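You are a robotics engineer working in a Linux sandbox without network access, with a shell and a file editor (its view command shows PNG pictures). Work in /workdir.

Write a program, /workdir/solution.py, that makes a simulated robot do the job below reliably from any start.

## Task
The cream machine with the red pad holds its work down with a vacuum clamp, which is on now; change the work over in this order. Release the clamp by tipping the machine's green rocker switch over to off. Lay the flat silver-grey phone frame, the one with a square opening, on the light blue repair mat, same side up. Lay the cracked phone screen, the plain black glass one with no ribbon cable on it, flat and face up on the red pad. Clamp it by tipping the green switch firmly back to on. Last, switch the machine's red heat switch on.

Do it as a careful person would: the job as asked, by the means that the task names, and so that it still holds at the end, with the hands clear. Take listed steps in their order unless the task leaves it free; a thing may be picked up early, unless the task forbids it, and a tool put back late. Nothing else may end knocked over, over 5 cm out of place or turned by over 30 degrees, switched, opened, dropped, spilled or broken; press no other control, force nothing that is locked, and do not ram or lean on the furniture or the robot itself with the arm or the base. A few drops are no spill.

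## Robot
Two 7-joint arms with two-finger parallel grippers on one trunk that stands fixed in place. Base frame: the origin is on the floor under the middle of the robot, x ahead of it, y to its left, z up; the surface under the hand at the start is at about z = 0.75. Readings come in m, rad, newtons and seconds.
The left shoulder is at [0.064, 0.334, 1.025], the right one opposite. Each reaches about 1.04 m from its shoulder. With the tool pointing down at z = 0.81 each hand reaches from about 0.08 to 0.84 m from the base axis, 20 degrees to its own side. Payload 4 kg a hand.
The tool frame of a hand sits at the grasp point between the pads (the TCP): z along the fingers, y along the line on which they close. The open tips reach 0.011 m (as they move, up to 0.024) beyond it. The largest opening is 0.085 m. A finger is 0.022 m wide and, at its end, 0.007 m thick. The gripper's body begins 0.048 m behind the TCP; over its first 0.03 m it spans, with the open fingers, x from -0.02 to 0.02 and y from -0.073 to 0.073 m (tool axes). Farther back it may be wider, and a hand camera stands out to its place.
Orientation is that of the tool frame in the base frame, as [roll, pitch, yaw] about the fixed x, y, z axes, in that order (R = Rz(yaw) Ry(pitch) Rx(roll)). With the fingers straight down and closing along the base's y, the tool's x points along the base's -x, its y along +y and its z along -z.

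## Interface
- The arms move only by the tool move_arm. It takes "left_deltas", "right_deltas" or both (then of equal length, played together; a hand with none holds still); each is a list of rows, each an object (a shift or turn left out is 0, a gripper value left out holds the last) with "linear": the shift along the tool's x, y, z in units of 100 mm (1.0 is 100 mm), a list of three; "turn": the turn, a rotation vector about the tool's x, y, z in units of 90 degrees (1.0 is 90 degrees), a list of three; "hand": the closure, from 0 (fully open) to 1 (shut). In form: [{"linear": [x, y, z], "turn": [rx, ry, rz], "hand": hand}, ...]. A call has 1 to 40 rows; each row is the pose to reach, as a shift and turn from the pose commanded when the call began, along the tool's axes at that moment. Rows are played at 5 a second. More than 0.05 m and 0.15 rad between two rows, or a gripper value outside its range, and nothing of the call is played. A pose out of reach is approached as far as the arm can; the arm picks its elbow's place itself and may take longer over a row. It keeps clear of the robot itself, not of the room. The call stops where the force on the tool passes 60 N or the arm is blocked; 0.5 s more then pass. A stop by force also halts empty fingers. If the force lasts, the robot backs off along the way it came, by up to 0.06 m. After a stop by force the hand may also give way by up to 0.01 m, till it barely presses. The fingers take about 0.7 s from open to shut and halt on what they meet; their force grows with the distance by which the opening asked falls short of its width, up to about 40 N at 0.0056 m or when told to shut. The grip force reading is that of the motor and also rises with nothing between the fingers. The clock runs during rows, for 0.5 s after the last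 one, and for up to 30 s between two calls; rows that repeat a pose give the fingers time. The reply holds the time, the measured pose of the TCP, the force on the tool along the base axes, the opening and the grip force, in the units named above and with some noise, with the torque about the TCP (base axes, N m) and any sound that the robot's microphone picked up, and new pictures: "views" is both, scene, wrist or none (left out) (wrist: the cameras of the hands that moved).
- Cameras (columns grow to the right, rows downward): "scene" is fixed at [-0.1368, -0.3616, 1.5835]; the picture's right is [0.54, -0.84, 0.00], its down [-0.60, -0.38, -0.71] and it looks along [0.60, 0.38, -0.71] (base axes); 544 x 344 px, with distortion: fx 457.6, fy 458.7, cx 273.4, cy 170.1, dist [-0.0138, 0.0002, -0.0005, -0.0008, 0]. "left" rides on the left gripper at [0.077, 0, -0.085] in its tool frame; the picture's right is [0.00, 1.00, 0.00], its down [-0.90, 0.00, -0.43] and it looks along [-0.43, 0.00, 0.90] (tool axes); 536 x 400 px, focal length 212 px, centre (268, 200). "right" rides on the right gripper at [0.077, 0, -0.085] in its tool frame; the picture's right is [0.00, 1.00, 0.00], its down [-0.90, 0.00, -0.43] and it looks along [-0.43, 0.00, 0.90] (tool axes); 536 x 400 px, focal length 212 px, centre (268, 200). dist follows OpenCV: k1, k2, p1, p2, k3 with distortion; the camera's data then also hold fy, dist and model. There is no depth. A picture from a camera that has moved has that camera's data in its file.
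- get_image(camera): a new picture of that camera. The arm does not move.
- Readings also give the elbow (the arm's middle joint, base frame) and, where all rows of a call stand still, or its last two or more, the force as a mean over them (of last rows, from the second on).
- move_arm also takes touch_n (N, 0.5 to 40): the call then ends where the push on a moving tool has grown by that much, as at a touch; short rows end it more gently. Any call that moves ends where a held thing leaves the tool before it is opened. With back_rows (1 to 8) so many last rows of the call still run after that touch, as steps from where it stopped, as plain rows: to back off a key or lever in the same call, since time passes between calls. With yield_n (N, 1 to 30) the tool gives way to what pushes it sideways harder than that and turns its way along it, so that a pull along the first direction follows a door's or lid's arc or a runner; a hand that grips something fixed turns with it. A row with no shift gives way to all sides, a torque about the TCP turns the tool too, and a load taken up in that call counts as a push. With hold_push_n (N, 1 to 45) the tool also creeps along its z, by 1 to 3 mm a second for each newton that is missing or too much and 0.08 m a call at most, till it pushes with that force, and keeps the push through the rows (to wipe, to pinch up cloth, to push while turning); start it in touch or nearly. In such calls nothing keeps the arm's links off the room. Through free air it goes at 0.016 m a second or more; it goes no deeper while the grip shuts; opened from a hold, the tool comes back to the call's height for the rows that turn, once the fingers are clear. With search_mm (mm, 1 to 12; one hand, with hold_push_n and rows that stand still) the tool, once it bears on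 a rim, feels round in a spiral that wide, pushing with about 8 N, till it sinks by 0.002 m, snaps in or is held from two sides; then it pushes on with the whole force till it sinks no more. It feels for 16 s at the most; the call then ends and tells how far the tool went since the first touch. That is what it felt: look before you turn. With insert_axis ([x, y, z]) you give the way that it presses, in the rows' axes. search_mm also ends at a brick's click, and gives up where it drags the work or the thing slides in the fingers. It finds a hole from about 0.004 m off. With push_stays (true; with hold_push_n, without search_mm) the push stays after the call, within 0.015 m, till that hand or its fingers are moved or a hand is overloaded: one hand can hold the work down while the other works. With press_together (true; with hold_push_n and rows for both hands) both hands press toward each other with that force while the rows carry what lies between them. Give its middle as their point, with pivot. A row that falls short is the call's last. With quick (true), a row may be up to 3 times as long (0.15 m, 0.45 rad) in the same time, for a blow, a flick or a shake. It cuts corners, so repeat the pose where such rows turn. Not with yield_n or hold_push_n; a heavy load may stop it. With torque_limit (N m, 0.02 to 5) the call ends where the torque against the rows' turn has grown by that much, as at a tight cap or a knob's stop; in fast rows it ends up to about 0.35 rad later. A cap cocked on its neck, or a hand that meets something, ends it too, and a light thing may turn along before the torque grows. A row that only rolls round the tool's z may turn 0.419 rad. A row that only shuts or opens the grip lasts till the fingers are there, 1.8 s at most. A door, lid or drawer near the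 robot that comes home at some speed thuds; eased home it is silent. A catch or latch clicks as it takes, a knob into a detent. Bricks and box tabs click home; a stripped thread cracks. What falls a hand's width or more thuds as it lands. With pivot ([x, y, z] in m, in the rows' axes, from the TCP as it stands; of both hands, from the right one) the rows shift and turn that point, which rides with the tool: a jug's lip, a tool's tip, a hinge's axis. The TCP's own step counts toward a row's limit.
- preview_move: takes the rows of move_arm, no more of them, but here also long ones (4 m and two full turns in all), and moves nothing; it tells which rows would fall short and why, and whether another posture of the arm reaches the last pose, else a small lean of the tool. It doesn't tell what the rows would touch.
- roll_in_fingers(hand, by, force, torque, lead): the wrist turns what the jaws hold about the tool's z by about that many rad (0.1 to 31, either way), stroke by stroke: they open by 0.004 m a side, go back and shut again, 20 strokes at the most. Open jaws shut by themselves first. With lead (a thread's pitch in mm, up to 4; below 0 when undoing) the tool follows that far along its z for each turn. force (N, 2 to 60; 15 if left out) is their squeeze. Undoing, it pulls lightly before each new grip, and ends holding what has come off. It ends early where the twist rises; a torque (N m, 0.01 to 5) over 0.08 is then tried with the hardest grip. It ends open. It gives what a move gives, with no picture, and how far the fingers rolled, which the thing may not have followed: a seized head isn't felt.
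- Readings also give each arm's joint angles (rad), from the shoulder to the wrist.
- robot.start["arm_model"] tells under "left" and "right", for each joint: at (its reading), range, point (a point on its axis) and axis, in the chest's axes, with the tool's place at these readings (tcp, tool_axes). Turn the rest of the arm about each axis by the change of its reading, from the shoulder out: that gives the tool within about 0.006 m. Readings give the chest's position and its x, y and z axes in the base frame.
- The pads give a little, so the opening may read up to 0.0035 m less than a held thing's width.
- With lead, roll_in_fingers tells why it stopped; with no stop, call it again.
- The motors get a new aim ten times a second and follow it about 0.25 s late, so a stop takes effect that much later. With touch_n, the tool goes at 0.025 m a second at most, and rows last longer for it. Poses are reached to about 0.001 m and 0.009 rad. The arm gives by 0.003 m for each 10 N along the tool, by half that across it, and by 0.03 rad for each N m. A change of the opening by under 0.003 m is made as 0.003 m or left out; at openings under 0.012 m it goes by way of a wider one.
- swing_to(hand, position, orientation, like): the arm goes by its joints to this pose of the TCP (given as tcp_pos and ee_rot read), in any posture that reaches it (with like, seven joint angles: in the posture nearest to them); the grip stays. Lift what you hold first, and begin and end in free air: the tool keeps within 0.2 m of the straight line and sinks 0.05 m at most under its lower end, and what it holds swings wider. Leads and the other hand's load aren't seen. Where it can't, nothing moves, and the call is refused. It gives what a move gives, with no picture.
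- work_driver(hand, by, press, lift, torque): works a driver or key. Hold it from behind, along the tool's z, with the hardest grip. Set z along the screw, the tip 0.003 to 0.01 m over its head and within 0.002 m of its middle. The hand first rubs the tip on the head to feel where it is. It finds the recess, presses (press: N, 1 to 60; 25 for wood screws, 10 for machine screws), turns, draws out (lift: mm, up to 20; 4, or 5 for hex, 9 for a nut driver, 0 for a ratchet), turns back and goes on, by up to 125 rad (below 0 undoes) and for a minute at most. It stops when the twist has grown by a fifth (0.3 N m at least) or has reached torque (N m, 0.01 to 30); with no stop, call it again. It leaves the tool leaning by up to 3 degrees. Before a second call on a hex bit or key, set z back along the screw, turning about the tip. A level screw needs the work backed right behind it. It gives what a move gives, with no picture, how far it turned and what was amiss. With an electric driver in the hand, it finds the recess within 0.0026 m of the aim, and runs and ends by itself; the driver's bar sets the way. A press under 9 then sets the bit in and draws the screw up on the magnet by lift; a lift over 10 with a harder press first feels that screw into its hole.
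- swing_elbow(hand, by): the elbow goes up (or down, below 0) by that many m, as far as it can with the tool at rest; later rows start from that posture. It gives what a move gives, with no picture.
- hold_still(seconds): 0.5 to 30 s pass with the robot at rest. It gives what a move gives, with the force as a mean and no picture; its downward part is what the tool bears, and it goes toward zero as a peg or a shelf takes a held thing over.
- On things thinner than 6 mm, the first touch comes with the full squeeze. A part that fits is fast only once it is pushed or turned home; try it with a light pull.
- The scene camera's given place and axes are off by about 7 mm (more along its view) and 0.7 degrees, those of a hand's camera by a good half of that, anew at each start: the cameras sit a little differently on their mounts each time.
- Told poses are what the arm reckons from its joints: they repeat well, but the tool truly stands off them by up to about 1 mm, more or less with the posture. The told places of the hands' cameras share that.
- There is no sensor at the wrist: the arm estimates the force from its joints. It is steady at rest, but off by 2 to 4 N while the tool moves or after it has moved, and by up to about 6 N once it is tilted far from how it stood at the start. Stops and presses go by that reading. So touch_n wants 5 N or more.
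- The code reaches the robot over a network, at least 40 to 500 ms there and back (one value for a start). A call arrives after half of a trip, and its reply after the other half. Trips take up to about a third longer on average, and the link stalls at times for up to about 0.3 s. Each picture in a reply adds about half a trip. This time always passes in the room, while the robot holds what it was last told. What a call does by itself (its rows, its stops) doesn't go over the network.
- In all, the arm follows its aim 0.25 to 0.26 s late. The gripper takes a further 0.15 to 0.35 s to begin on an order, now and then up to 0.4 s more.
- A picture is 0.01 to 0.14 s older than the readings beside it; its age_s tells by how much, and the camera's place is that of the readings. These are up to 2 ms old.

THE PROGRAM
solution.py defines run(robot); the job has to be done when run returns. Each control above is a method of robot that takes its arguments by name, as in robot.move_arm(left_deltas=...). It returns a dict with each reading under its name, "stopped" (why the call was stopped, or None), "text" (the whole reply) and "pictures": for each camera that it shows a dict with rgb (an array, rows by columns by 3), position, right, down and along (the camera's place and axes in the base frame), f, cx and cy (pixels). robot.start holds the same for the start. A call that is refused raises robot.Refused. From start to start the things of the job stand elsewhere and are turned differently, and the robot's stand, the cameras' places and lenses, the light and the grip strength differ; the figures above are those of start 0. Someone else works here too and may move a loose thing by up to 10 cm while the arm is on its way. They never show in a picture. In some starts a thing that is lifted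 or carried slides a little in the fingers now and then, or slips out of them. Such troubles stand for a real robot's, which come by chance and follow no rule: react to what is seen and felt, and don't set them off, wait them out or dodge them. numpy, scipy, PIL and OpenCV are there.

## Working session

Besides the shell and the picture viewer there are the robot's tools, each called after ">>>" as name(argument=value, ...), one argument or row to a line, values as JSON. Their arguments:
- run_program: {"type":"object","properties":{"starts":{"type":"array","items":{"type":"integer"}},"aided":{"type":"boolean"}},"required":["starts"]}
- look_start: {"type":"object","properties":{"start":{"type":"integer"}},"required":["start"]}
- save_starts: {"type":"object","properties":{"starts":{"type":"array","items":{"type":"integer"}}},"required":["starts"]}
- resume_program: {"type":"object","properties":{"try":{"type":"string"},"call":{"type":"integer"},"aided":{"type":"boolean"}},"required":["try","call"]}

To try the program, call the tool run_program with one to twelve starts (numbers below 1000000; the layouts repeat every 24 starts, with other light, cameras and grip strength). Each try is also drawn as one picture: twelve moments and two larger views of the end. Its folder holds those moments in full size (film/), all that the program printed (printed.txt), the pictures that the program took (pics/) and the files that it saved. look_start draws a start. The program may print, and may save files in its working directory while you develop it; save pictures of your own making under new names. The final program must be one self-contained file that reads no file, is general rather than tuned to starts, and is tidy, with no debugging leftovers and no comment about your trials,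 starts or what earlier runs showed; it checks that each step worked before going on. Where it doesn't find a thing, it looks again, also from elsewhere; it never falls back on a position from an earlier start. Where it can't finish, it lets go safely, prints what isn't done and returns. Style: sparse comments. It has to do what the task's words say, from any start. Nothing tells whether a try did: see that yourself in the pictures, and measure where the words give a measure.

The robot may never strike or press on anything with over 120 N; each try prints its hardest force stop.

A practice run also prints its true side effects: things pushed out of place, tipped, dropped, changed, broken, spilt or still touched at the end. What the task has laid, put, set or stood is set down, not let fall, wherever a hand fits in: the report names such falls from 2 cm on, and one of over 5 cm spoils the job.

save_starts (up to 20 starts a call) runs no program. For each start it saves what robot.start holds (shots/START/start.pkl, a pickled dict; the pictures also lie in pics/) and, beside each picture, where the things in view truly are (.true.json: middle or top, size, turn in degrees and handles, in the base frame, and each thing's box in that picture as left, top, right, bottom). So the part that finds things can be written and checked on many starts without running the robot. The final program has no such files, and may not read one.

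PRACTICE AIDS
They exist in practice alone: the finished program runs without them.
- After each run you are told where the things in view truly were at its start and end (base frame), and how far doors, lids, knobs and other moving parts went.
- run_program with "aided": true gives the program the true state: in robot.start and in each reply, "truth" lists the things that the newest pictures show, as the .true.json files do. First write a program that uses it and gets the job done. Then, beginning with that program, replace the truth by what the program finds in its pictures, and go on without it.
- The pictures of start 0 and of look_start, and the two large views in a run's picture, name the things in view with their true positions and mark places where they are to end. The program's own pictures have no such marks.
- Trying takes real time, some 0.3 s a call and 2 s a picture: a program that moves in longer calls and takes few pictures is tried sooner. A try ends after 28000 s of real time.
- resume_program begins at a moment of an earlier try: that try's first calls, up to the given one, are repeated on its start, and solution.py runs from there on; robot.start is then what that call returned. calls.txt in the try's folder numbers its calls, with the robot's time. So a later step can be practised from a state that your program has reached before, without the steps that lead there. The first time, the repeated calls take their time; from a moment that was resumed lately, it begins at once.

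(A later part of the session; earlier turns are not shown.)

```bash
cd /workdir; mkdir -p dev; cat > dev/mont.py <<'E'
import pickle,sys,numpy as np,cv2
def mont(ims,cols):
    h,w=ims[0].shape[:2]
    while len(ims)%cols: ims.append(np.zeros_like(ims[0]))
    return np.vstack([np.hstack(ims[i:i+cols]) for i in range(0,len(ims),cols)])
if __name__=='__main__':
  for cam in ['scene','left','right']:
    for g in range(4):
        ims=[]
        for s in range(g*6,g*6+6):
            d=pickle.load(open(f'shots/{s}/start.pkl','rb'))
            im=d['pictures'][cam]['rgb'][:,:,::-1].copy()
            cv2.putText(im,str(s),(5,20),0,0.7,(0,255,255),2)
            ims.append(im)
        cv2.imwrite(f'dev/m_{cam}_{g}.png',mont(ims,3))
E
python3 dev/mont.py
python3 - <<'E'
import json,pickle
for s in range(40):
    T={}
    for c in ['scene','left','right']:
        for t in json.load(open(f'/workdir/shots/{s}/pics/000_{c}.true.json'))['things']: T[t['name']]=t
    d=pickle.load(open(f'/workdir/shots/{s}/start.pkl','rb'))
    print(s,d['left_tcp_pos'],d['right_tcp_pos'])
    for n in ['heated screen separator','separator pad','phone midframe','cracked phone screen','silicone repair mat','vacuum switch','heat switch']:
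        t=T.get(n)
        if t: print('   ',n,t.get('centre',t.get('top')),t.get('size'),t.get('yaw'),t.get('now',''),t.get('axis',''))
        else: print('    MISSING',n)
    print('   ',[n for n in T if n not in ['heated screen separator','separator pad','phone midframe','cracked phone screen','silicone repair mat','vacuum switch','heat switch']])
E
```

```text
0 [0.3707, 0.0652, 1.1679] [0.3842, -0.2532, 1.153]
    heated screen separator [0.412, -0.255, 0.79] [0.21, 0.195, 0.08] -90.0  
    separator pad [0.45, -0.255, 0.83] [0.19, 0.104] -90.0  
    phone midframe [0.435, -0.235, 0.832] [0.158, 0.074, 0.002] -83.0  
    cracked phone screen [0.347, 0.213, 0.754] [0.16, 0.074, 0.002] -93.0  
    silicone repair mat [0.447, 0.151, 0.753] [0.45, 0.3, 0.006] -90.0  
    vacuum switch [0.35, -0.205, 0.811] None None 9.0 [0.0, 1.0, 0.0]
    heat switch [0.35, -0.175, 0.811] None None -9.0 [0.0, 1.0, 0.0]
    ['temperature dial', 'tweezer leaf', 'black tweezers', 'cross precision screwdriver', 'cleaning brush', 'small glue tube', 'flux syringe', 'steel probe', 'nylon pry stick']
1 [0.5411, 0.0478, 1.0935] [0.4608, -0.4524, 1.1091]
    MISSING heated screen separator
    separator pad [0.45, -0.255, 0.83] [0.19, 0.104] -90.0  
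    phone midframe [0.427, -0.246, 0.832] [0.158, 0.074, 0.002] 92.0  
    cracked phone screen [0.347, 0.213, 0.754] [0.16, 0.074, 0.002] -93.0  
    silicone repair mat [0.447, 0.152, 0.753] [0.45, 0.3, 0.006] -90.0  
    vacuum switch [0.35, -0.205, 0.811] None None 9.0 [0.0, 1.0, 0.0]
    heat switch [0.35, -0.175, 0.811] None None -9.0 [0.0, 1.0, 0.0]
    ['glass cleaner spray trigger', 'curing box lid', 'temperature dial', 'phone circuit board', 'test button', 'cleaning brush', 'glass cleaner spray', 'nylon pry stick', 'flux brush']
2 [0.4364, 0.1451, 1.1343] [0.4724, -0.2688, 1.0654]
    heated screen separator [0.462, -0.205, 0.79] [0.21, 0.195, 0.08] -90.0  
    separator pad [0.5, -0.205, 0.83] [0.19, 0.104] -90.0  
    phone midframe [0.491, -0.237, 0.832] [0.158, 0.074, 0.002] -110.0  
    cracked phone screen [0.397, 0.263, 0.754] [0.16, 0.074, 0.002] -93.0  
    silicone repair mat [0.497, 0.201, 0.753] [0.45, 0.3, 0.006] -90.0  
    vacuum switch [0.4, -0.155, 0.811] None None 9.0 [0.0, 1.0, 0.0]
    heat switch [0.4, -0.125, 0.811] None None -9.0 [0.0, 1.0, 0.0]
    ['temperature dial', 'curing box lid', 'heated screen separator cord', 'uv curing box', 'cleaning brush', 'flat precision screwdriver', 'tweezer leaf', 'black tweezers', 'cross precision screwdriver']
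3 [0.437, 0.1428, 1.1357] [0.4402, -0.3184, 1.0914]
    heated screen separator [0.462, -0.205, 0.79] [0.21, 0.195, 0.08] -90.0  
    separator pad [0.5, -0.205, 0.83] [0.19, 0.104] -90.0  
    phone midframe [0.514, -0.236, 0.832] [0.158, 0.074, 0.002] -73.0  
    cracked phone screen [0.397, 0.263, 0.754] [0.16, 0.074, 0.002] -93.0  
    silicone repair mat [0.497, 0.201, 0.753] [0.45, 0.3, 0.006] -90.0  
    vacuum switch [0.4, -0.155, 0.811] None None 9.0 [0.0, 1.0, 0.0]
    heat switch [0.4, -0.125, 0.811] None None -9.0 [0.0, 1.0, 0.0]
    ['temperature dial', 'curing box lid', 'uv curing box', 'cleaning brush', 'tweezer leaf', 'black tweezers', 'cross precision screwdriver', 'nylon pry stick', 'steel probe']
4 [0.5433, 0.0176, 1.0845] [0.3398, -0.3088, 1.1716]
    MISSING heated screen separator
    separator pad [0.4, -0.255, 0.83] [0.19, 0.104] -90.0  
    phone midframe [0.424, -0.229, 0.832] [0.158, 0.074, 0.002] -92.0  
    cracked phone screen [0.297, 0.213, 0.754] [0.16, 0.074, 0.002] -93.0  
    silicone repair mat [0.397, 0.151, 0.753] [0.45, 0.3, 0.006] -90.0  
    vacuum switch [0.3, -0.205, 0.811] None None 9.0 [0.0, 1.0, 0.0]
    heat switch [0.3, -0.175, 0.811] None None -9.0 [0.0, 1.0, 0.0]
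    ['glass cleaner spray trigger', 'glass cleaner spray', 'test button', 'phone circuit board', 'battery tester', 'star precision screwdriver', 'phone battery', 'temperature dial', 'cleaning brush']
5 [0.5413, 0.0473, 1.1046] [0.4392, -0.4255, 1.0697]
    heated screen separator [0.362, -0.255, 0.79] [0.21, 0.195, 0.08] -90.0  
    separator pad [0.4, -0.255, 0.83] [0.19, 0.104] -90.0  
    phone midframe [0.38, -0.257, 0.832] [0.158, 0.074, 0.002] 87.0  
    cracked phone screen [0.297, 0.213, 0.754] [0.16, 0.074, 0.002] -93.0  
    silicone repair mat [0.397, 0.151, 0.753] [0.45, 0.3, 0.006] -90.0  
    vacuum switch [0.3, -0.205, 0.811] None None 9.0 [0.0, 1.0, 0.0]
    heat switch [0.3, -0.175, 0.811] None None -9.0 [0.0, 1.0, 0.0]
    ['glass cleaner spray trigger', 'curing box lid', 'temperature dial', 'uv curing box', 'glass cleaner spray', 'test button', 'phone circuit board', 'battery tester']
6 [0.359, 0.1122, 1.1611] [0.3726, -0.2701, 1.1577]
    heated screen separator [0.412, -0.205, 0.79] [0.21, 0.195, 0.08] -90.0  
    separator pad [0.45, -0.205, 0.83] [0.19, 0.104] -90.0  
    phone midframe [0.472, -0.214, 0.832] [0.158, 0.074, 0.002] -88.0  
    cracked phone screen [0.347, 0.263, 0.754] [0.16, 0.074, 0.002] -93.0  
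    silicone repair mat [0.447, 0.201, 0.753] [0.45, 0.3, 0.006] -90.0  
    vacuum switch [0.35, -0.155, 0.811] None None 9.0 [0.0, 1.0, 0.0]
    heat switch [0.35, -0.125, 0.811] None None -9.0 [0.0, 1.0, 0.0]
    ['temperature dial', 'tweezer leaf', 'black tweezers', 'small glue tube', 'cross precision screwdriver', 'cleaning brush', 'flux syringe', 'steel probe', 'nylon pry stick']
7 [0.4465, 0.1104, 1.0705] [0.4592, -0.291, 1.1027]
    MISSING heated screen separator
    separator pad [0.45, -0.205, 0.83] [0.19, 0.104] -90.0  
    phone midframe [0.464, -0.239, 0.832] [0.158, 0.074, 0.002] -105.0  
    cracked phone screen [0.347, 0.263, 0.754] [0.16, 0.074, 0.002] -93.0  
    silicone repair mat [0.447, 0.201, 0.753] [0.45, 0.3, 0.006] -90.0  
    vacuum switch [0.35, -0.155, 0.811] None None 9.0 [0.0, 1.0, 0.0]
    heat switch [0.35, -0.125, 0.811] None None -9.0 [0.0, 1.0, 0.0]
    ['temperature dial', 'cleaning brush', 'nylon pry stick', 'steel probe', 'cross precision screwdriver', 'flux brush', 'tweezer leaf', 'flux syringe', 'black tweezers', 'phone circuit board']
8 [0.4593, 0.0193, 1.1614] [0.4481, -0.3081, 1.0988]
    heated screen separator [0.412, -0.255, 0.79] [0.21, 0.195, 0.08] -90.0  
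    separator pad [0.45, -0.255, 0.83] [0.19, 0.104] -90.0  
    phone midframe [0.446, -0.249, 0.832] [0.158, 0.074, 0.002] 83.0  
    cracked phone screen [0.347, 0.213, 0.754] [0.16, 0.074, 0.002] -93.0  
    silicone repair mat [0.447, 0.151, 0.753] [0.45, 0.3, 0.006] -90.0  
    vacuum switch [0.35, -0.205, 0.811] None None 9.0 [0.0, 1.0, 0.0]
    heat switch [0.35, -0.175, 0.811] None None -9.0 [0.0, 1.0, 0.0]
    ['temperature dial', 'curing box lid', 'heated screen separator cord', 'glass cleaner spray trigger', 'flat precision screwdriver', 'flux syringe', 'cross precision screwdriver', 'cleaning brush', 'flux brush']
9 [0.459, 0.0288, 1.1602] [0.4178, -0.348, 1.124]
    heated screen separator [0.412, -0.255, 0.79] [0.21, 0.195, 0.08] -90.0  
    separator pad [0.45, -0.255, 0.83] [0.19, 0.104] -90.0  
    phone midframe [0.454, -0.294, 0.832] [0.158, 0.074, 0.002] -78.0  
    cracked phone screen [0.347, 0.213, 0.754] [0.16, 0.074, 0.002] -93.0  
    silicone repair mat [0.447, 0.151, 0.753] [0.45, 0.3, 0.006] -90.0  
    vacuum switch [0.35, -0.205, 0.811] None None 9.0 [0.0, 1.0, 0.0]
    heat switch [0.35, -0.175, 0.811] None None -9.0 [0.0, 1.0, 0.0]
    ['temperature dial', 'curing box lid', 'glass cleaner spray trigger', 'cleaning brush', 'cross precision screwdriver', 'flux syringe', 'flux brush', 'steel probe', 'nylon pry stick']
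10 [0.4339, 0.1526, 1.1049] [0.3925, -0.2398, 1.1685]
    MISSING heated screen separator
    separator pad [0.45, -0.205, 0.83] [0.19, 0.104] -90.0  
    phone midframe [0.431, -0.175, 0.832] [0.158, 0.074, 0.002] 84.0  
    cracked phone screen [0.347, 0.263, 0.754] [0.16, 0.074, 0.002] -93.0  
    silicone repair mat [0.447, 0.201, 0.753] [0.45, 0.3, 0.006] -90.0  
    vacuum switch [0.35, -0.155, 0.811] None None 9.0 [0.0, 1.0, 0.0]
    heat switch [0.35, -0.125, 0.811] None None -9.0 [0.0, 1.0, 0.0]
    ['cleaning brush', 'temperature dial', 'nylon pry stick', 'steel probe', 'tweezer leaf', 'cross precision screwdriver', 'black tweezers', 'flux brush', 'phone circuit board', 'flux syringe']
11 [0.3722, 0.0543, 1.1562] [0.3959, -0.2344, 1.1571]
    heated screen separator [0.412, -0.205, 0.79] [0.21, 0.195, 0.08] -90.0  
    separator pad [0.45, -0.205, 0.83] [0.19, 0.104] -90.0  
    phone midframe [0.438, -0.246, 0.832] [0.158, 0.074, 0.002] 86.0  
    cracked phone screen [0.347, 0.263, 0.754] [0.16, 0.074, 0.002] -93.0  
    silicone repair mat [0.447, 0.201, 0.753] [0.45, 0.3, 0.006] -90.0  
    vacuum switch [0.35, -0.155, 0.811] None None 9.0 [0.0, 1.0, 0.0]
    heat switch [0.35, -0.125, 0.811] None None -9.0 [0.0, 1.0, 0.0]
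    ['temperature dial', 'tweezer leaf', 'small glue tube', 'cross precision screwdriver', 'flux syringe', 'black tweezers', 'flux brush', 'steel probe', 'cleaning brush']
12 [0.3616, 0.1035, 1.1388] [0.4067, -0.2146, 1.1615]
    heated screen separator [0.412, -0.205, 0.79] [0.21, 0.195, 0.08] -90.0  
    separator pad [0.45, -0.205, 0.83] [0.19, 0.104] -90.0  
    phone midframe [0.444, -0.242, 0.832] [0.158, 0.074, 0.002] -122.0  
    cracked phone screen [0.347, 0.263, 0.754] [0.16, 0.074, 0.002] -93.0  
    silicone repair mat [0.447, 0.202, 0.753] [0.45, 0.3, 0.006] -90.0  
    vacuum switch [0.35, -0.155, 0.811] None None 9.0 [0.0, 1.0, 0.0]
    heat switch [0.35, -0.125, 0.811] None None -9.0 [0.0, 1.0, 0.0]
    ['temperature dial', 'tweezer leaf', 'black tweezers', 'small glue tube', 'cross precision screwdriver', 'cleaning brush', 'flux syringe', 'steel probe', 'nylon pry stick']
13 [0.3714, 0.0582, 1.1279] [0.4066, -0.2155, 1.11]
    heated screen separator [0.462, -0.205, 0.79] [0.21, 0.195, 0.08] -90.0  
    separator pad [0.5, -0.205, 0.83] [0.19, 0.104] -90.0  
    phone midframe [0.496, -0.23, 0.832] [0.158, 0.074, 0.002] 97.0  
    cracked phone screen [0.397, 0.263, 0.754] [0.16, 0.074, 0.002] -93.0  
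    silicone repair mat [0.497, 0.202, 0.753] [0.45, 0.3, 0.006] -90.0  
    vacuum switch [0.4, -0.155, 0.811] None None 9.0 [0.0, 1.0, 0.0]
    heat switch [0.4, -0.125, 0.811] None None -9.0 [0.0, 1.0, 0.0]
    ['temperature dial', 'small glue tube', 'tweezer leaf', 'cross precision screwdriver', 'black tweezers', 'flux syringe', 'flux brush', 'steel probe', 'cleaning brush']
14 [0.37, 0.0683, 1.136] [0.4168, -0.3487, 1.1397]
    heated screen separator [0.462, -0.255, 0.79] [0.21, 0.195, 0.08] -90.0  
    separator pad [0.5, -0.255, 0.83] [0.19, 0.104] -90.0  
    phone midframe [0.497, -0.24, 0.832] [0.158, 0.074, 0.002] -104.0  
    cracked phone screen [0.397, 0.213, 0.754] [0.16, 0.074, 0.002] -93.0  
    silicone repair mat [0.497, 0.151, 0.753] [0.45, 0.3, 0.006] -90.0  
    vacuum switch [0.4, -0.205, 0.811] None None 9.0 [0.0, 1.0, 0.0]
    heat switch [0.4, -0.175, 0.811] None None -9.0 [0.0, 1.0, 0.0]
    ['temperature dial', 'tweezer leaf', 'small glue tube', 'black tweezers', 'cross precision screwdriver', 'cleaning brush', 'curing box lid', 'flux syringe', 'steel probe']
15 [0.4525, 0.0808, 1.087] [0.3621, -0.2833, 1.1611]
    MISSING heated screen separator
    separator pad [0.4, -0.255, 0.83] [0.19, 0.104] -90.0  
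    phone midframe [0.41, -0.22, 0.832] [0.158, 0.074, 0.002] 106.0  
    cracked phone screen [0.297, 0.213, 0.754] [0.16, 0.074, 0.002] -93.0  
    silicone repair mat [0.397, 0.151, 0.753] [0.45, 0.3, 0.006] -90.0  
    vacuum switch [0.3, -0.205, 0.811] None None 9.0 [0.0, 1.0, 0.0]
    heat switch [0.3, -0.175, 0.811] None None -9.0 [0.0, 1.0, 0.0]
    ['cleaning brush', 'phone circuit board', 'nylon pry stick', 'steel probe', 'flux brush', 'sim card', 'cross precision screwdriver', 'flux syringe', 'temperature dial']
16 [0.4592, 0.0235, 1.1742] [0.383, -0.3861, 1.151]
    heated screen separator [0.412, -0.255, 0.79] [0.21, 0.195, 0.08] -90.0  
    separator pad [0.45, -0.255, 0.83] [0.19, 0.104] -90.0  
    phone midframe [0.479, -0.292, 0.832] [0.158, 0.074, 0.002] 90.0  
    cracked phone screen [0.347, 0.213, 0.754] [0.16, 0.074, 0.002] -93.0  
    silicone repair mat [0.447, 0.152, 0.753] [0.45, 0.3, 0.006] -90.0  
    vacuum switch [0.35, -0.205, 0.811] None None 9.0 [0.0, 1.0, 0.0]
    heat switch [0.35, -0.175, 0.811] None None -9.0 [0.0, 1.0, 0.0]
    ['temperature dial', 'curing box lid', 'uv curing box', 'cleaning brush', 'flux syringe', 'cross precision screwdriver', 'flux brush', 'steel probe', 'nylon pry stick']
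17 [0.4485, 0.1011, 1.102] [0.3989, -0.2293, 1.1092]
    heated screen separator [0.412, -0.205, 0.79] [0.21, 0.195, 0.08] -90.0  
    separator pad [0.45, -0.205, 0.83] [0.19, 0.104] -90.0  
    phone midframe [0.456, -0.238, 0.832] [0.158, 0.074, 0.002] -78.0  
    cracked phone screen [0.347, 0.263, 0.754] [0.16, 0.074, 0.002] -93.0  
    silicone repair mat [0.447, 0.202, 0.753] [0.45, 0.3, 0.006] -90.0  
    vacuum switch [0.35, -0.155, 0.811] None None 9.0 [0.0, 1.0, 0.0]
    heat switch [0.35, -0.125, 0.811] None None -9.0 [0.0, 1.0, 0.0]
    ['temperature dial', 'cleaning brush', 'nylon pry stick', 'cross precision screwdriver', 'steel probe', 'flux brush', 'flux syringe', 'tweezer leaf', 'black tweezers']
18 [0.4434, 0.1211, 1.1188] [0.4096, -0.2099, 1.0788]
    heated screen separator [0.462, -0.205, 0.79] [0.21, 0.195, 0.08] -90.0  
    separator pad [0.5, -0.205, 0.83] [0.19, 0.104] -90.0  
    phone midframe [0.49, -0.231, 0.832] [0.158, 0.074, 0.002] 114.0  
    cracked phone screen [0.397, 0.263, 0.754] [0.16, 0.074, 0.002] -93.0  
    silicone repair mat [0.497, 0.201, 0.753] [0.45, 0.3, 0.006] -90.0  
    vacuum switch [0.4, -0.155, 0.811] None None 9.0 [0.0, 1.0, 0.0]
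    heat switch [0.4, -0.125, 0.811] None None -9.0 [0.0, 1.0, 0.0]
    ['temperature dial', 'cleaning brush', 'tweezer leaf', 'cross precision screwdriver', 'black tweezers', 'nylon pry stick', 'steel probe', 'small glue tube', 'flux syringe']
19 [0.4295, 0.1656, 1.1148] [0.4272, -0.1693, 1.1412]
    heated screen separator [0.412, -0.155, 0.79] [0.21, 0.195, 0.08] -90.0  
    separator pad [0.45, -0.155, 0.83] [0.19, 0.104] -90.0  
    phone midframe [0.461, -0.158, 0.832] [0.158, 0.074, 0.002] 66.0  
    cracked phone screen [0.347, 0.313, 0.754] [0.16, 0.074, 0.002] -93.0  
    silicone repair mat [0.447, 0.251, 0.753] [0.45, 0.3, 0.006] -90.0  
    vacuum switch [0.35, -0.105, 0.811] None None 9.0 [0.0, 1.0, 0.0]
    heat switch [0.35, -0.075, 0.811] None None -9.0 [0.0, 1.0, 0.0]
    ['temperature dial', 'cleaning brush', 'cross precision screwdriver', 'nylon pry stick', 'tweezer leaf', 'steel probe', 'flux brush', 'black tweezers', 'flux syringe']
20 [0.4555, 0.066, 1.0976] [0.4493, -0.3056, 1.0749]
    heated screen separator [0.412, -0.255, 0.79] [0.21, 0.195, 0.08] -90.0  
    separator pad [0.45, -0.255, 0.83] [0.19, 0.104] -90.0  
    phone midframe [0.44, -0.259, 0.832] [0.158, 0.074, 0.002] -73.0  
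    cracked phone screen [0.347, 0.213, 0.754] [0.16, 0.074, 0.002] -93.0  
    silicone repair mat [0.447, 0.151, 0.753] [0.45, 0.3, 0.006] -90.0  
    vacuum switch [0.35, -0.205, 0.811] None None 9.0 [0.0, 1.0, 0.0]
    heat switch [0.35, -0.175, 0.811] None None -9.0 [0.0, 1.0, 0.0]
    ['temperature dial', 'cleaning brush', 'nylon pry stick', 'steel probe', 'cross precision screwdriver', 'flux brush', 'flux syringe', 'tweezer leaf', 'black tweezers']
21 [0.4582, 0.0379, 1.1741] [0.3795, -0.2605, 1.1398]
    heated screen separator [0.462, -0.255, 0.79] [0.21, 0.195, 0.08] -90.0  
    separator pad [0.5, -0.255, 0.83] [0.19, 0.104] -90.0  
    phone midframe [0.483, -0.265, 0.832] [0.158, 0.074, 0.002] 75.0  
    cracked phone screen [0.397, 0.213, 0.754] [0.16, 0.074, 0.002] -93.0  
    silicone repair mat [0.497, 0.151, 0.753] [0.45, 0.3, 0.006] -90.0  
    vacuum switch [0.4, -0.205, 0.811] None None 9.0 [0.0, 1.0, 0.0]
    heat switch [0.4, -0.175, 0.811] None None -9.0 [0.0, 1.0, 0.0]
    ['temperature dial', 'cross precision screwdriver', 'tweezer leaf', 'cleaning brush', 'flux syringe', 'black tweezers', 'flux brush', 'steel probe', 'small glue tube']
22 [0.4325, 0.1564, 1.0949] [0.3931, -0.2392, 1.1122]
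    heated screen separator [0.462, -0.205, 0.79] [0.21, 0.195, 0.08] -90.0  
    separator pad [0.5, -0.205, 0.83] [0.19, 0.104] -90.0  
    phone midframe [0.5, -0.198, 0.832] [0.158, 0.074, 0.002] -76.0  
    cracked phone screen [0.397, 0.263, 0.754] [0.16, 0.074, 0.002] -93.0  
    silicone repair mat [0.497, 0.201, 0.753] [0.45, 0.3, 0.006] -90.0  
    vacuum switch [0.4, -0.155, 0.811] None None 9.0 [0.0, 1.0, 0.0]
    heat switch [0.4, -0.125, 0.811] None None -9.0 [0.0, 1.0, 0.0]
    ['temperature dial', 'cleaning brush', 'tweezer leaf', 'black tweezers', 'nylon pry stick', 'cross precision screwdriver', 'steel probe', 'small glue tube', 'flux brush']
23 [0.3636, 0.0962, 1.1706] [0.3993, -0.2295, 1.1657]
    heated screen separator [0.412, -0.205, 0.79] [0.21, 0.195, 0.08] -90.0  
    separator pad [0.45, -0.205, 0.83] [0.19, 0.104] -90.0  
    phone midframe [0.447, -0.186, 0.832] [0.158, 0.074, 0.002] 98.0  
    cracked phone screen [0.347, 0.263, 0.754] [0.16, 0.074, 0.002] -93.0  
    silicone repair mat [0.447, 0.201, 0.753] [0.45, 0.3, 0.006] -90.0  
    vacuum switch [0.35, -0.155, 0.811] None None 9.0 [0.0, 1.0, 0.0]
    heat switch [0.35, -0.125, 0.811] None None -9.0 [0.0, 1.0, 0.0]
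    ['temperature dial', 'tweezer leaf', 'small glue tube', 'cross precision screwdriver', 'black tweezers', 'flux syringe', 'cleaning brush', 'steel probe', 'flux brush']
24 [0.3702, 0.0667, 1.1612] [0.3557, -0.2918, 1.1594]
    heated screen separator [0.412, -0.255, 0.79] [0.21, 0.195, 0.08] -90.0  
    separator pad [0.45, -0.255, 0.83] [0.19, 0.104] -90.0  
    phone midframe [0.435, -0.235, 0.832] [0.158, 0.074, 0.002] -83.0  
    cracked phone screen [0.347, 0.213, 0.754] [0.16, 0.074, 0.002] -93.0  
    silicone repair mat [0.447, 0.151, 0.753] [0.45, 0.3, 0.006] -90.0  
    vacuum switch [0.35, -0.205, 0.811] None None 9.0 [0.0, 1.0, 0.0]
    heat switch [0.35, -0.175, 0.811] None None -9.0 [0.0, 1.0, 0.0]
    ['temperature dial', 'tweezer leaf', 'black tweezers', 'cross precision screwdriver', 'cleaning brush', 'small glue tube', 'flux syringe', 'steel probe', 'nylon pry stick']
25 [0.4499, 0.0959, 1.0896] [0.4531, -0.3001, 1.1073]
    heated screen separator [0.412, -0.255, 0.79] [0.21, 0.195, 0.08] -90.0  
    separator pad [0.45, -0.255, 0.83] [0.19, 0.104] -90.0  
    phone midframe [0.427, -0.246, 0.832] [0.158, 0.074, 0.002] 92.0  
    cracked phone screen [0.347, 0.213, 0.754] [0.16, 0.074, 0.002] -93.0  
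    silicone repair mat [0.447, 0.151, 0.753] [0.45, 0.3, 0.006] -90.0  
    vacuum switch [0.35, -0.205, 0.811] None None 9.0 [0.0, 1.0, 0.0]
    heat switch [0.35, -0.175, 0.811] None None -9.0 [0.0, 1.0, 0.0]
    ['temperature dial', 'cleaning brush', 'nylon pry stick', 'sim card', 'steel probe', 'phone circuit board', 'cross precision screwdriver', 'flux brush', 'tweezer leaf']
26 [0.4412, 0.1319, 1.128] [0.4492, -0.3047, 1.0853]
    heated screen separator [0.462, -0.205, 0.79] [0.21, 0.195, 0.08] -90.0  
    separator pad [0.5, -0.205, 0.83] [0.19, 0.104] -90.0  
    phone midframe [0.491, -0.237, 0.832] [0.158, 0.074, 0.002] -110.0  
    cracked phone screen [0.397, 0.263, 0.754] [0.16, 0.074, 0.002] -93.0  
    silicone repair mat [0.497, 0.201, 0.753] [0.45, 0.3, 0.006] -90.0  
    vacuum switch [0.4, -0.155, 0.811] None None 9.0 [0.0, 1.0, 0.0]
    heat switch [0.4, -0.125, 0.811] None None -9.0 [0.0, 1.0, 0.0]
    ['temperature dial', 'curing box lid', 'uv curing box', 'cleaning brush', 'tweezer leaf', 'black tweezers', 'cross precision screwdriver', 'nylon pry stick', 'steel probe']
27 [0.4367, 0.1454, 1.1026] [0.4514, -0.3033, 1.0937]
    heated screen separator [0.462, -0.205, 0.79] [0.21, 0.195, 0.08] -90.0  
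    separator pad [0.5, -0.205, 0.83] [0.19, 0.104] -90.0  
    phone midframe [0.514, -0.236, 0.832] [0.158, 0.074, 0.002] -73.0  
    cracked phone screen [0.397, 0.263, 0.754] [0.16, 0.074, 0.002] -93.0  
    silicone repair mat [0.497, 0.201, 0.753] [0.45, 0.3, 0.006] -90.0  
    vacuum switch [0.4, -0.155, 0.811] None None 9.0 [0.0, 1.0, 0.0]
    heat switch [0.4, -0.125, 0.811] None None -9.0 [0.0, 1.0, 0.0]
    ['temperature dial', 'cleaning brush', 'tweezer leaf', 'curing box lid', 'black tweezers', 'cross precision screwdriver', 'nylon pry stick', 'steel probe', 'sim card']
28 [0.4588, 0.0295, 1.1693] [0.462, -0.4239, 1.1101]
    heated screen separator [0.362, -0.255, 0.79] [0.21, 0.195, 0.08] -90.0  
    separator pad [0.4, -0.255, 0.83] [0.19, 0.104] -90.0  
    phone midframe [0.424, -0.229, 0.832] [0.158, 0.074, 0.002] -92.0  
    cracked phone screen [0.297, 0.213, 0.754] [0.16, 0.074, 0.002] -93.0  
    silicone repair mat [0.397, 0.151, 0.753] [0.45, 0.3, 0.006] -90.0  
    vacuum switch [0.3, -0.205, 0.811] None None 9.0 [0.0, 1.0, 0.0]
    heat switch [0.3, -0.175, 0.811] None None -9.0 [0.0, 1.0, 0.0]
    ['curing box lid', 'temperature dial', 'glass cleaner spray trigger', 'uv curing box', 'curing start button', 'heated screen separator cord', 'uv curing box cord', 'glass cleaner spray', 'cleaning brush']
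29 [0.3717, 0.0589, 1.1344] [0.5085, -0.4842, 1.0688]
    MISSING heated screen separator
    separator pad [0.4, -0.255, 0.83] [0.19, 0.104] -90.0  
    phone midframe [0.38, -0.257, 0.832] [0.158, 0.074, 0.002] 87.0  
    cracked phone screen [0.297, 0.213, 0.754] [0.16, 0.074, 0.002] -93.0  
    silicone repair mat [0.397, 0.151, 0.753] [0.45, 0.3, 0.006] -90.0  
    vacuum switch [0.3, -0.205, 0.811] None None 9.0 [0.0, 1.0, 0.0]
    heat switch [0.3, -0.175, 0.811] None None -9.0 [0.0, 1.0, 0.0]
    ['curing box lid', 'uv curing box cord', 'uv curing box', 'curing start button', 'temperature dial', 'uv curing box plug', 'cleaning brush', 'cross precision screwdriver', 'tweezer leaf', 'nylon pry stick']
30 [0.4513, 0.0857, 1.1136] [0.4659, -0.2802, 1.0667]
    heated screen separator [0.412, -0.205, 0.79] [0.21, 0.195, 0.08] -90.0  
    separator pad [0.45, -0.205, 0.83] [0.19, 0.104] -90.0  
    phone midframe [0.472, -0.214, 0.832] [0.158, 0.074, 0.002] -88.0  
    cracked phone screen [0.347, 0.263, 0.754] [0.16, 0.074, 0.002] -93.0  
    silicone repair mat [0.447, 0.201, 0.753] [0.45, 0.3, 0.006] -90.0  
    vacuum switch [0.35, -0.155, 0.811] None None 9.0 [0.0, 1.0, 0.0]
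    heat switch [0.35, -0.125, 0.811] None None -9.0 [0.0, 1.0, 0.0]
    ['temperature dial', 'curing box lid', 'heated screen separator cord', 'cleaning brush', 'cross precision screwdriver', 'flux brush', 'flux syringe', 'nylon pry stick', 'steel probe']
31 [0.4457, 0.1136, 1.1218] [0.3971, -0.232, 1.1703]
    MISSING heated screen separator
    separator pad [0.45, -0.205, 0.83] [0.19, 0.104] -90.0  
    phone midframe [0.464, -0.239, 0.832] [0.158, 0.074, 0.002] -105.0  
    cracked phone screen [0.347, 0.263, 0.754] [0.16, 0.074, 0.002] -93.0  
    silicone repair mat [0.447, 0.202, 0.753] [0.45, 0.3, 0.006] -90.0  
    vacuum switch [0.35, -0.155, 0.811] None None 9.0 [0.0, 1.0, 0.0]
    heat switch [0.35, -0.125, 0.811] None None -9.0 [0.0, 1.0, 0.0]
    ['temperature dial', 'cleaning brush', 'nylon pry stick', 'cross precision screwdriver', 'steel probe', 'flux brush', 'tweezer leaf', 'flux syringe', 'black tweezers', 'phone circuit board']
32 [0.5418, 0.0423, 1.0692] [0.3776, -0.2622, 1.14]
    MISSING heated screen separator
    separator pad [0.45, -0.255, 0.83] [0.19, 0.104] -90.0  
    phone midframe [0.446, -0.249, 0.832] [0.158, 0.074, 0.002] 83.0  
    cracked phone screen [0.347, 0.213, 0.754] [0.16, 0.074, 0.002] -93.0  
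    silicone repair mat [0.447, 0.151, 0.753] [0.45, 0.3, 0.006] -90.0  
    vacuum switch [0.35, -0.205, 0.811] None None 9.0 [0.0, 1.0, 0.0]
    heat switch [0.35, -0.175, 0.811] None None -9.0 [0.0, 1.0, 0.0]
    ['glass cleaner spray trigger', 'phone circuit board', 'test button', 'cleaning brush', 'glass cleaner spray', 'nylon pry stick', 'flux brush', 'temperature dial', 'steel probe']
33 [0.5394, 0.0642, 1.1152] [0.419, -0.4009, 1.0863]
    heated screen separator [0.412, -0.255, 0.79] [0.21, 0.195, 0.08] -90.0  
    separator pad [0.45, -0.255, 0.83] [0.19, 0.104] -90.0  
    phone midframe [0.454, -0.294, 0.832] [0.158, 0.074, 0.002] -78.0  
    cracked phone screen [0.347, 0.213, 0.754] [0.16, 0.074, 0.002] -93.0  
    silicone repair mat [0.447, 0.151, 0.753] [0.45, 0.3, 0.006] -90.0  
    vacuum switch [0.35, -0.205, 0.811] None None 9.0 [0.0, 1.0, 0.0]
    heat switch [0.35, -0.175, 0.811] None None -9.0 [0.0, 1.0, 0.0]
    ['temperature dial', 'curing box lid', 'glass cleaner spray trigger', 'uv curing box', 'phone circuit board', 'test button', 'cleaning brush', 'curing start button']
34 [0.3639, 0.0951, 1.1724] [0.4464, -0.3096, 1.1149]
    heated screen separator [0.412, -0.205, 0.79] [0.21, 0.195, 0.08] -90.0  
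    separator pad [0.45, -0.205, 0.83] [0.19, 0.104] -90.0  
    phone midframe [0.431, -0.175, 0.832] [0.158, 0.074, 0.002] 84.0  
    cracked phone screen [0.347, 0.263, 0.754] [0.16, 0.074, 0.002] -93.0  
    silicone repair mat [0.447, 0.201, 0.753] [0.45, 0.3, 0.006] -90.0  
    vacuum switch [0.35, -0.155, 0.811] None None 9.0 [0.0, 1.0, 0.0]
    heat switch [0.35, -0.125, 0.811] None None -9.0 [0.0, 1.0, 0.0]
    ['temperature dial', 'curing box lid', 'uv curing box', 'heated screen separator cord', 'tweezer leaf', 'glass cleaner spray trigger', 'small glue tube', 'cross precision screwdriver', 'black tweezers']
35 [0.4391, 0.1362, 1.1148] [0.4508, -0.3041, 1.1091]
    heated screen separator [0.412, -0.205, 0.79] [0.21, 0.195, 0.08] -90.0  
    separator pad [0.45, -0.205, 0.83] [0.19, 0.104] -90.0  
    phone midframe [0.438, -0.246, 0.832] [0.158, 0.074, 0.002] 86.0  
    cracked phone screen [0.347, 0.263, 0.754] [0.16, 0.074, 0.002] -93.0  
    silicone repair mat [0.447, 0.201, 0.753] [0.45, 0.3, 0.006] -90.0  
    vacuum switch [0.35, -0.155, 0.811] None None 9.0 [0.0, 1.0, 0.0]
    heat switch [0.35, -0.125, 0.811] None None -9.0 [0.0, 1.0, 0.0]
    ['temperature dial', 'cleaning brush', 'curing box lid', 'nylon pry stick', 'steel probe', 'cross precision screwdriver', 'tweezer leaf', 'sim card', 'flux brush']
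36 [0.4545, 0.0689, 1.0926] [0.406, -0.2167, 1.1056]
    heated screen separator [0.412, -0.205, 0.79] [0.21, 0.195, 0.08] -90.0  
    separator pad [0.45, -0.205, 0.83] [0.19, 0.104] -90.0  
    phone midframe [0.444, -0.242, 0.832] [0.158, 0.074, 0.002] -122.0  
    cracked phone screen [0.347, 0.263, 0.754] [0.16, 0.074, 0.002] -93.0  
    silicone repair mat [0.447, 0.201, 0.753] [0.45, 0.3, 0.006] -90.0  
    vacuum switch [0.35, -0.155, 0.811] None None 9.0 [0.0, 1.0, 0.0]
    heat switch [0.35, -0.125, 0.811] None None -9.0 [0.0, 1.0, 0.0]
    ['temperature dial', 'flux syringe', 'cross precision screwdriver', 'flux brush', 'cleaning brush', 'steel probe', 'nylon pry stick', 'tweezer leaf', 'black tweezers']
37 [0.3593, 0.1112, 1.1474] [0.4087, -0.2109, 1.0823]
    heated screen separator [0.462, -0.205, 0.79] [0.21, 0.195, 0.08] -90.0  
    separator pad [0.5, -0.205, 0.83] [0.19, 0.104] -90.0  
    phone midframe [0.496, -0.23, 0.832] [0.158, 0.074, 0.002] 97.0  
    cracked phone screen [0.397, 0.263, 0.754] [0.16, 0.074, 0.002] -93.0  
    silicone repair mat [0.497, 0.201, 0.753] [0.45, 0.3, 0.006] -90.0  
    vacuum switch [0.4, -0.155, 0.811] None None 9.0 [0.0, 1.0, 0.0]
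    heat switch [0.4, -0.125, 0.811] None None -9.0 [0.0, 1.0, 0.0]
    ['temperature dial', 'flat precision screwdriver', 'tweezer leaf', 'small glue tube', 'black tweezers', 'star precision screwdriver', 'cross precision screwdriver', 'heated screen separator cord', 'flux syringe']
38 [0.3692, 0.0717, 1.1572] [0.4455, -0.3114, 1.0729]
    heated screen separator [0.462, -0.255, 0.79] [0.21, 0.195, 0.08] -90.0  
    separator pad [0.5, -0.255, 0.83] [0.19, 0.104] -90.0  
    phone midframe [0.497, -0.24, 0.832] [0.158, 0.074, 0.002] -104.0  
    cracked phone screen [0.397, 0.213, 0.754] [0.16, 0.074, 0.002] -93.0  
    silicone repair mat [0.497, 0.151, 0.753] [0.45, 0.3, 0.006] -90.0  
    vacuum switch [0.4, -0.205, 0.811] None None 9.0 [0.0, 1.0, 0.0]
    heat switch [0.4, -0.175, 0.811] None None -9.0 [0.0, 1.0, 0.0]
    ['temperature dial', 'curing box lid', 'uv curing box', 'heated screen separator cord', 'flat precision screwdriver', 'star precision screwdriver', 'tweezer leaf', 'small glue tube', 'black tweezers']
39 [0.4594, 0.0206, 1.1447] [0.4514, -0.4722, 1.1393]
    MISSING heated screen separator
    separator pad [0.4, -0.255, 0.83] [0.19, 0.104] -90.0  
    phone midframe [0.41, -0.22, 0.832] [0.158, 0.074, 0.002] 106.0  
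    cracked phone screen [0.297, 0.213, 0.754] [0.16, 0.074, 0.002] -93.0  
    silicone repair mat [0.397, 0.152, 0.753] [0.45, 0.3, 0.006] -90.0  
    vacuum switch [0.3, -0.205, 0.811] None None 9.0 [0.0, 1.0, 0.0]
    heat switch [0.3, -0.175, 0.811] None None -9.0 [0.0, 1.0, 0.0]
    ['curing box lid', 'glass cleaner spray trigger', 'temperature dial', 'uv curing box', 'glass cleaner spray', 'cleaning brush', 'flux brush', 'nylon pry stick', 'phone circuit board', 'flux syringe']
```

View /workdir/dev/m_scene_0.png

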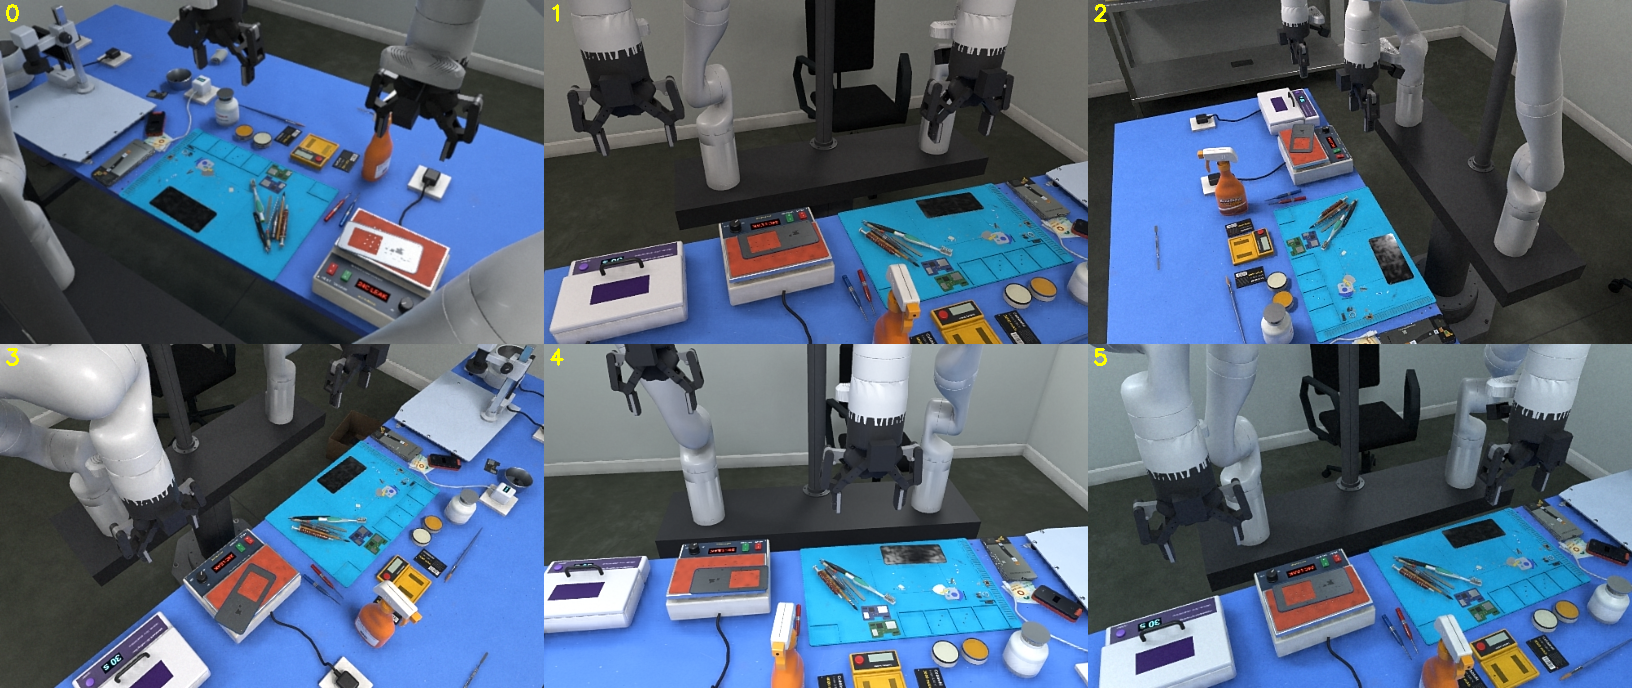

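View /workdir/dev/m_left_0.png

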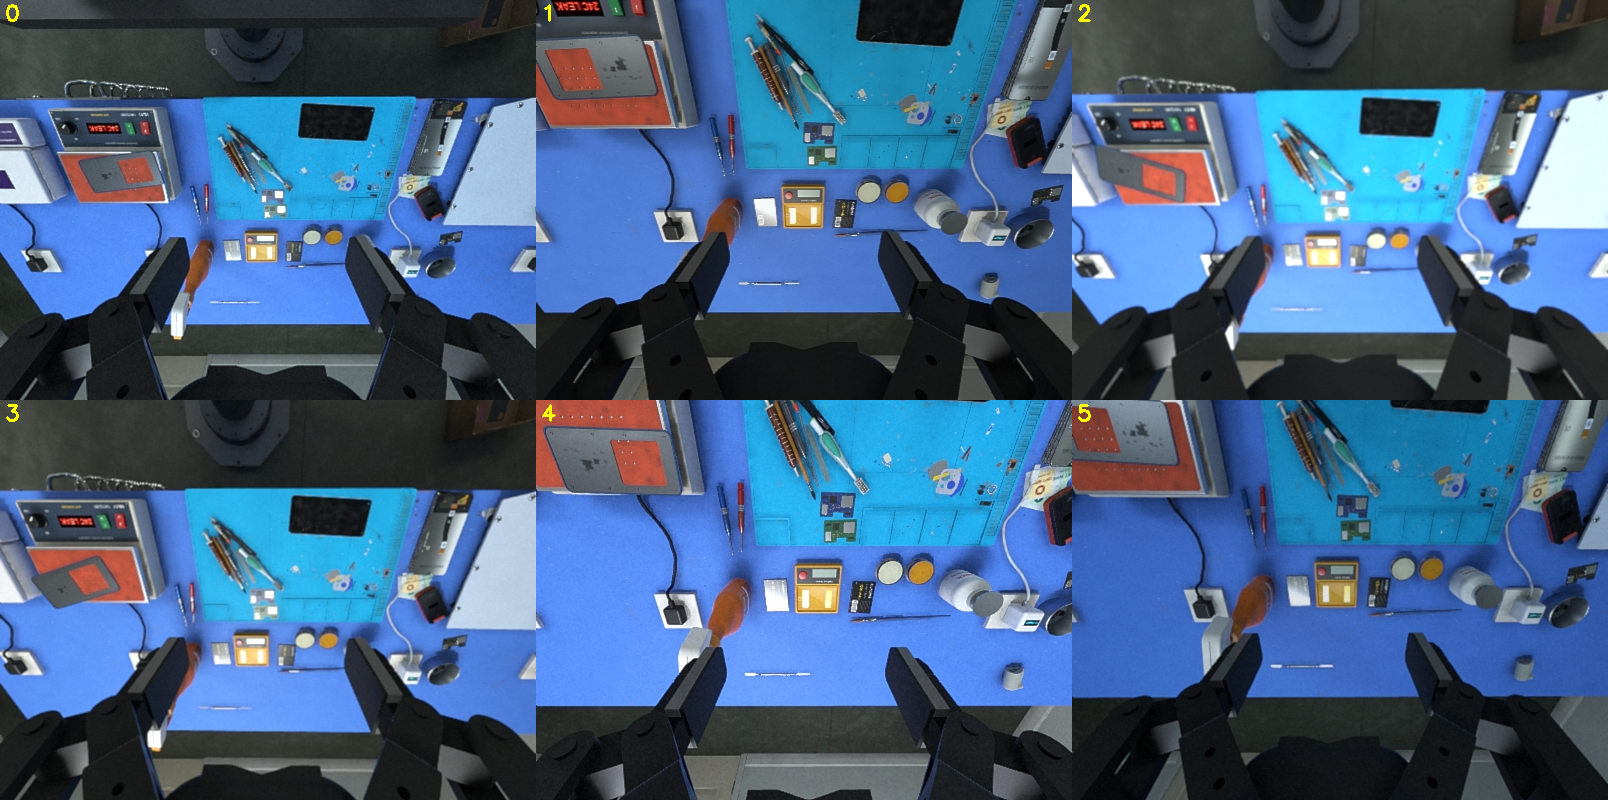

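```bash
cd /workdir; cat > dev/base.py <<'E'
import pickle
import numpy as np
from scipy.spatial.transform import Rotation as Rot

DOWN = np.diag([-1.0, 1.0, -1.0])
LOG = []
def rz(a): return Rot.from_euler('z', a).as_matrix()
def ry(a): return Rot.from_euler('y', a).as_matrix()
def rx(a): return Rot.from_euler('x', a).as_matrix()

class Arm:
    def __init__(s, robot, side):
        s.robot, s.side = robot, side
        s.take(robot.start)
    def take(s, r):
        s.r = r
        s.p = np.array(r[s.side + '_tcp_pos'])
        s.R = Rot.from_euler('xyz', r[s.side + '_ee_rot']).as_matrix()
        s.f = np.array(r[s.side + '_contact_force'])
        s.w = r[s.side + '_width']
        return r
    def rows(s, p, R, step=0.04, hand=None):
        d = s.R.T @ (np.array(p) - s.p)
        w = Rot.from_matrix(s.R.T @ R).as_rotvec()
        n = int(max(1, np.ceil(np.linalg.norm(d) / step), np.ceil(np.linalg.norm(w) / 0.13)))
        out = [{'linear': list(d * k / n * 10), 'turn': list(w * k / n / (np.pi / 2))} for k in range(1, n + 1)]
        if hand is not None: out[0]['hand'] = hand
        return out
    def play(s, rows, **kw):
        return s.take(s.robot.move_arm(**{s.side + '_deltas': rows}, **kw))
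    def go(s, p, R=None, step=0.04, hand=None, **kw):
        return s.play(s.rows(p, s.R if R is None else R, step, hand), **kw)
    def grip(s, h, n=1):
        return s.play([{'hand': h}] * n)
    def look(s, tag=''):
        r = s.robot.get_image(camera=s.side)
        pic = r['pictures'][s.side]
        LOG.append(dict(tag=tag, side=s.side, pic=pic, p=s.p, R=s.R, w=s.w, truth=r.get('truth')))
        return r
    def say(s, tag=''):
        print(tag, 't', s.r['clock'], 'p', s.p.round(4), 'rot', s.r[s.side + '_ee_rot'], 'f', s.f, 'w', s.w, 'gf', s.r[s.side + '_grip_force'], 'stop', s.r['stopped'])
def dump():
    pickle.dump(LOG, open('log.pkl', 'wb'))
E
cat dev/base.py > solution.py; cat >> solution.py <<'E'
def run(robot):
    L, R = Arm(robot, 'left'), Arm(robot, 'right')
    R.go([0.47, -0.255, 0.95], DOWN); R.say(); r = R.look('mach'); print(r['text']); print(r.keys())
    R.go([0.48, -0.235, 0.87], DOWN); R.say(); R.look('frame'); print(R.r['text'])
    R.go([0.38, -0.19, 0.87], DOWN); R.say(); R.look('sw')
    R.go([0.35, -0.19, 0.86], rz(1.57) @ DOWN); R.say(); R.look('sw90')
    R.go([0.35, -0.205, 0.86], DOWN, hand=1); R.say(); R.look('sw closed')
    R.go([0.40, -0.255, 1.0], DOWN, hand=0); R.say()
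    L.go([0.48, 0.15, 0.93], DOWN); L.say(); L.look('mat')
    L.go([0.39, 0.213, 0.81], DOWN); L.say(); L.look('screen')
    L.go([0.42, 0.40, 0.90], DOWN); L.say(); L.look('other')
    dump()
E
```

```text
(no output)
```

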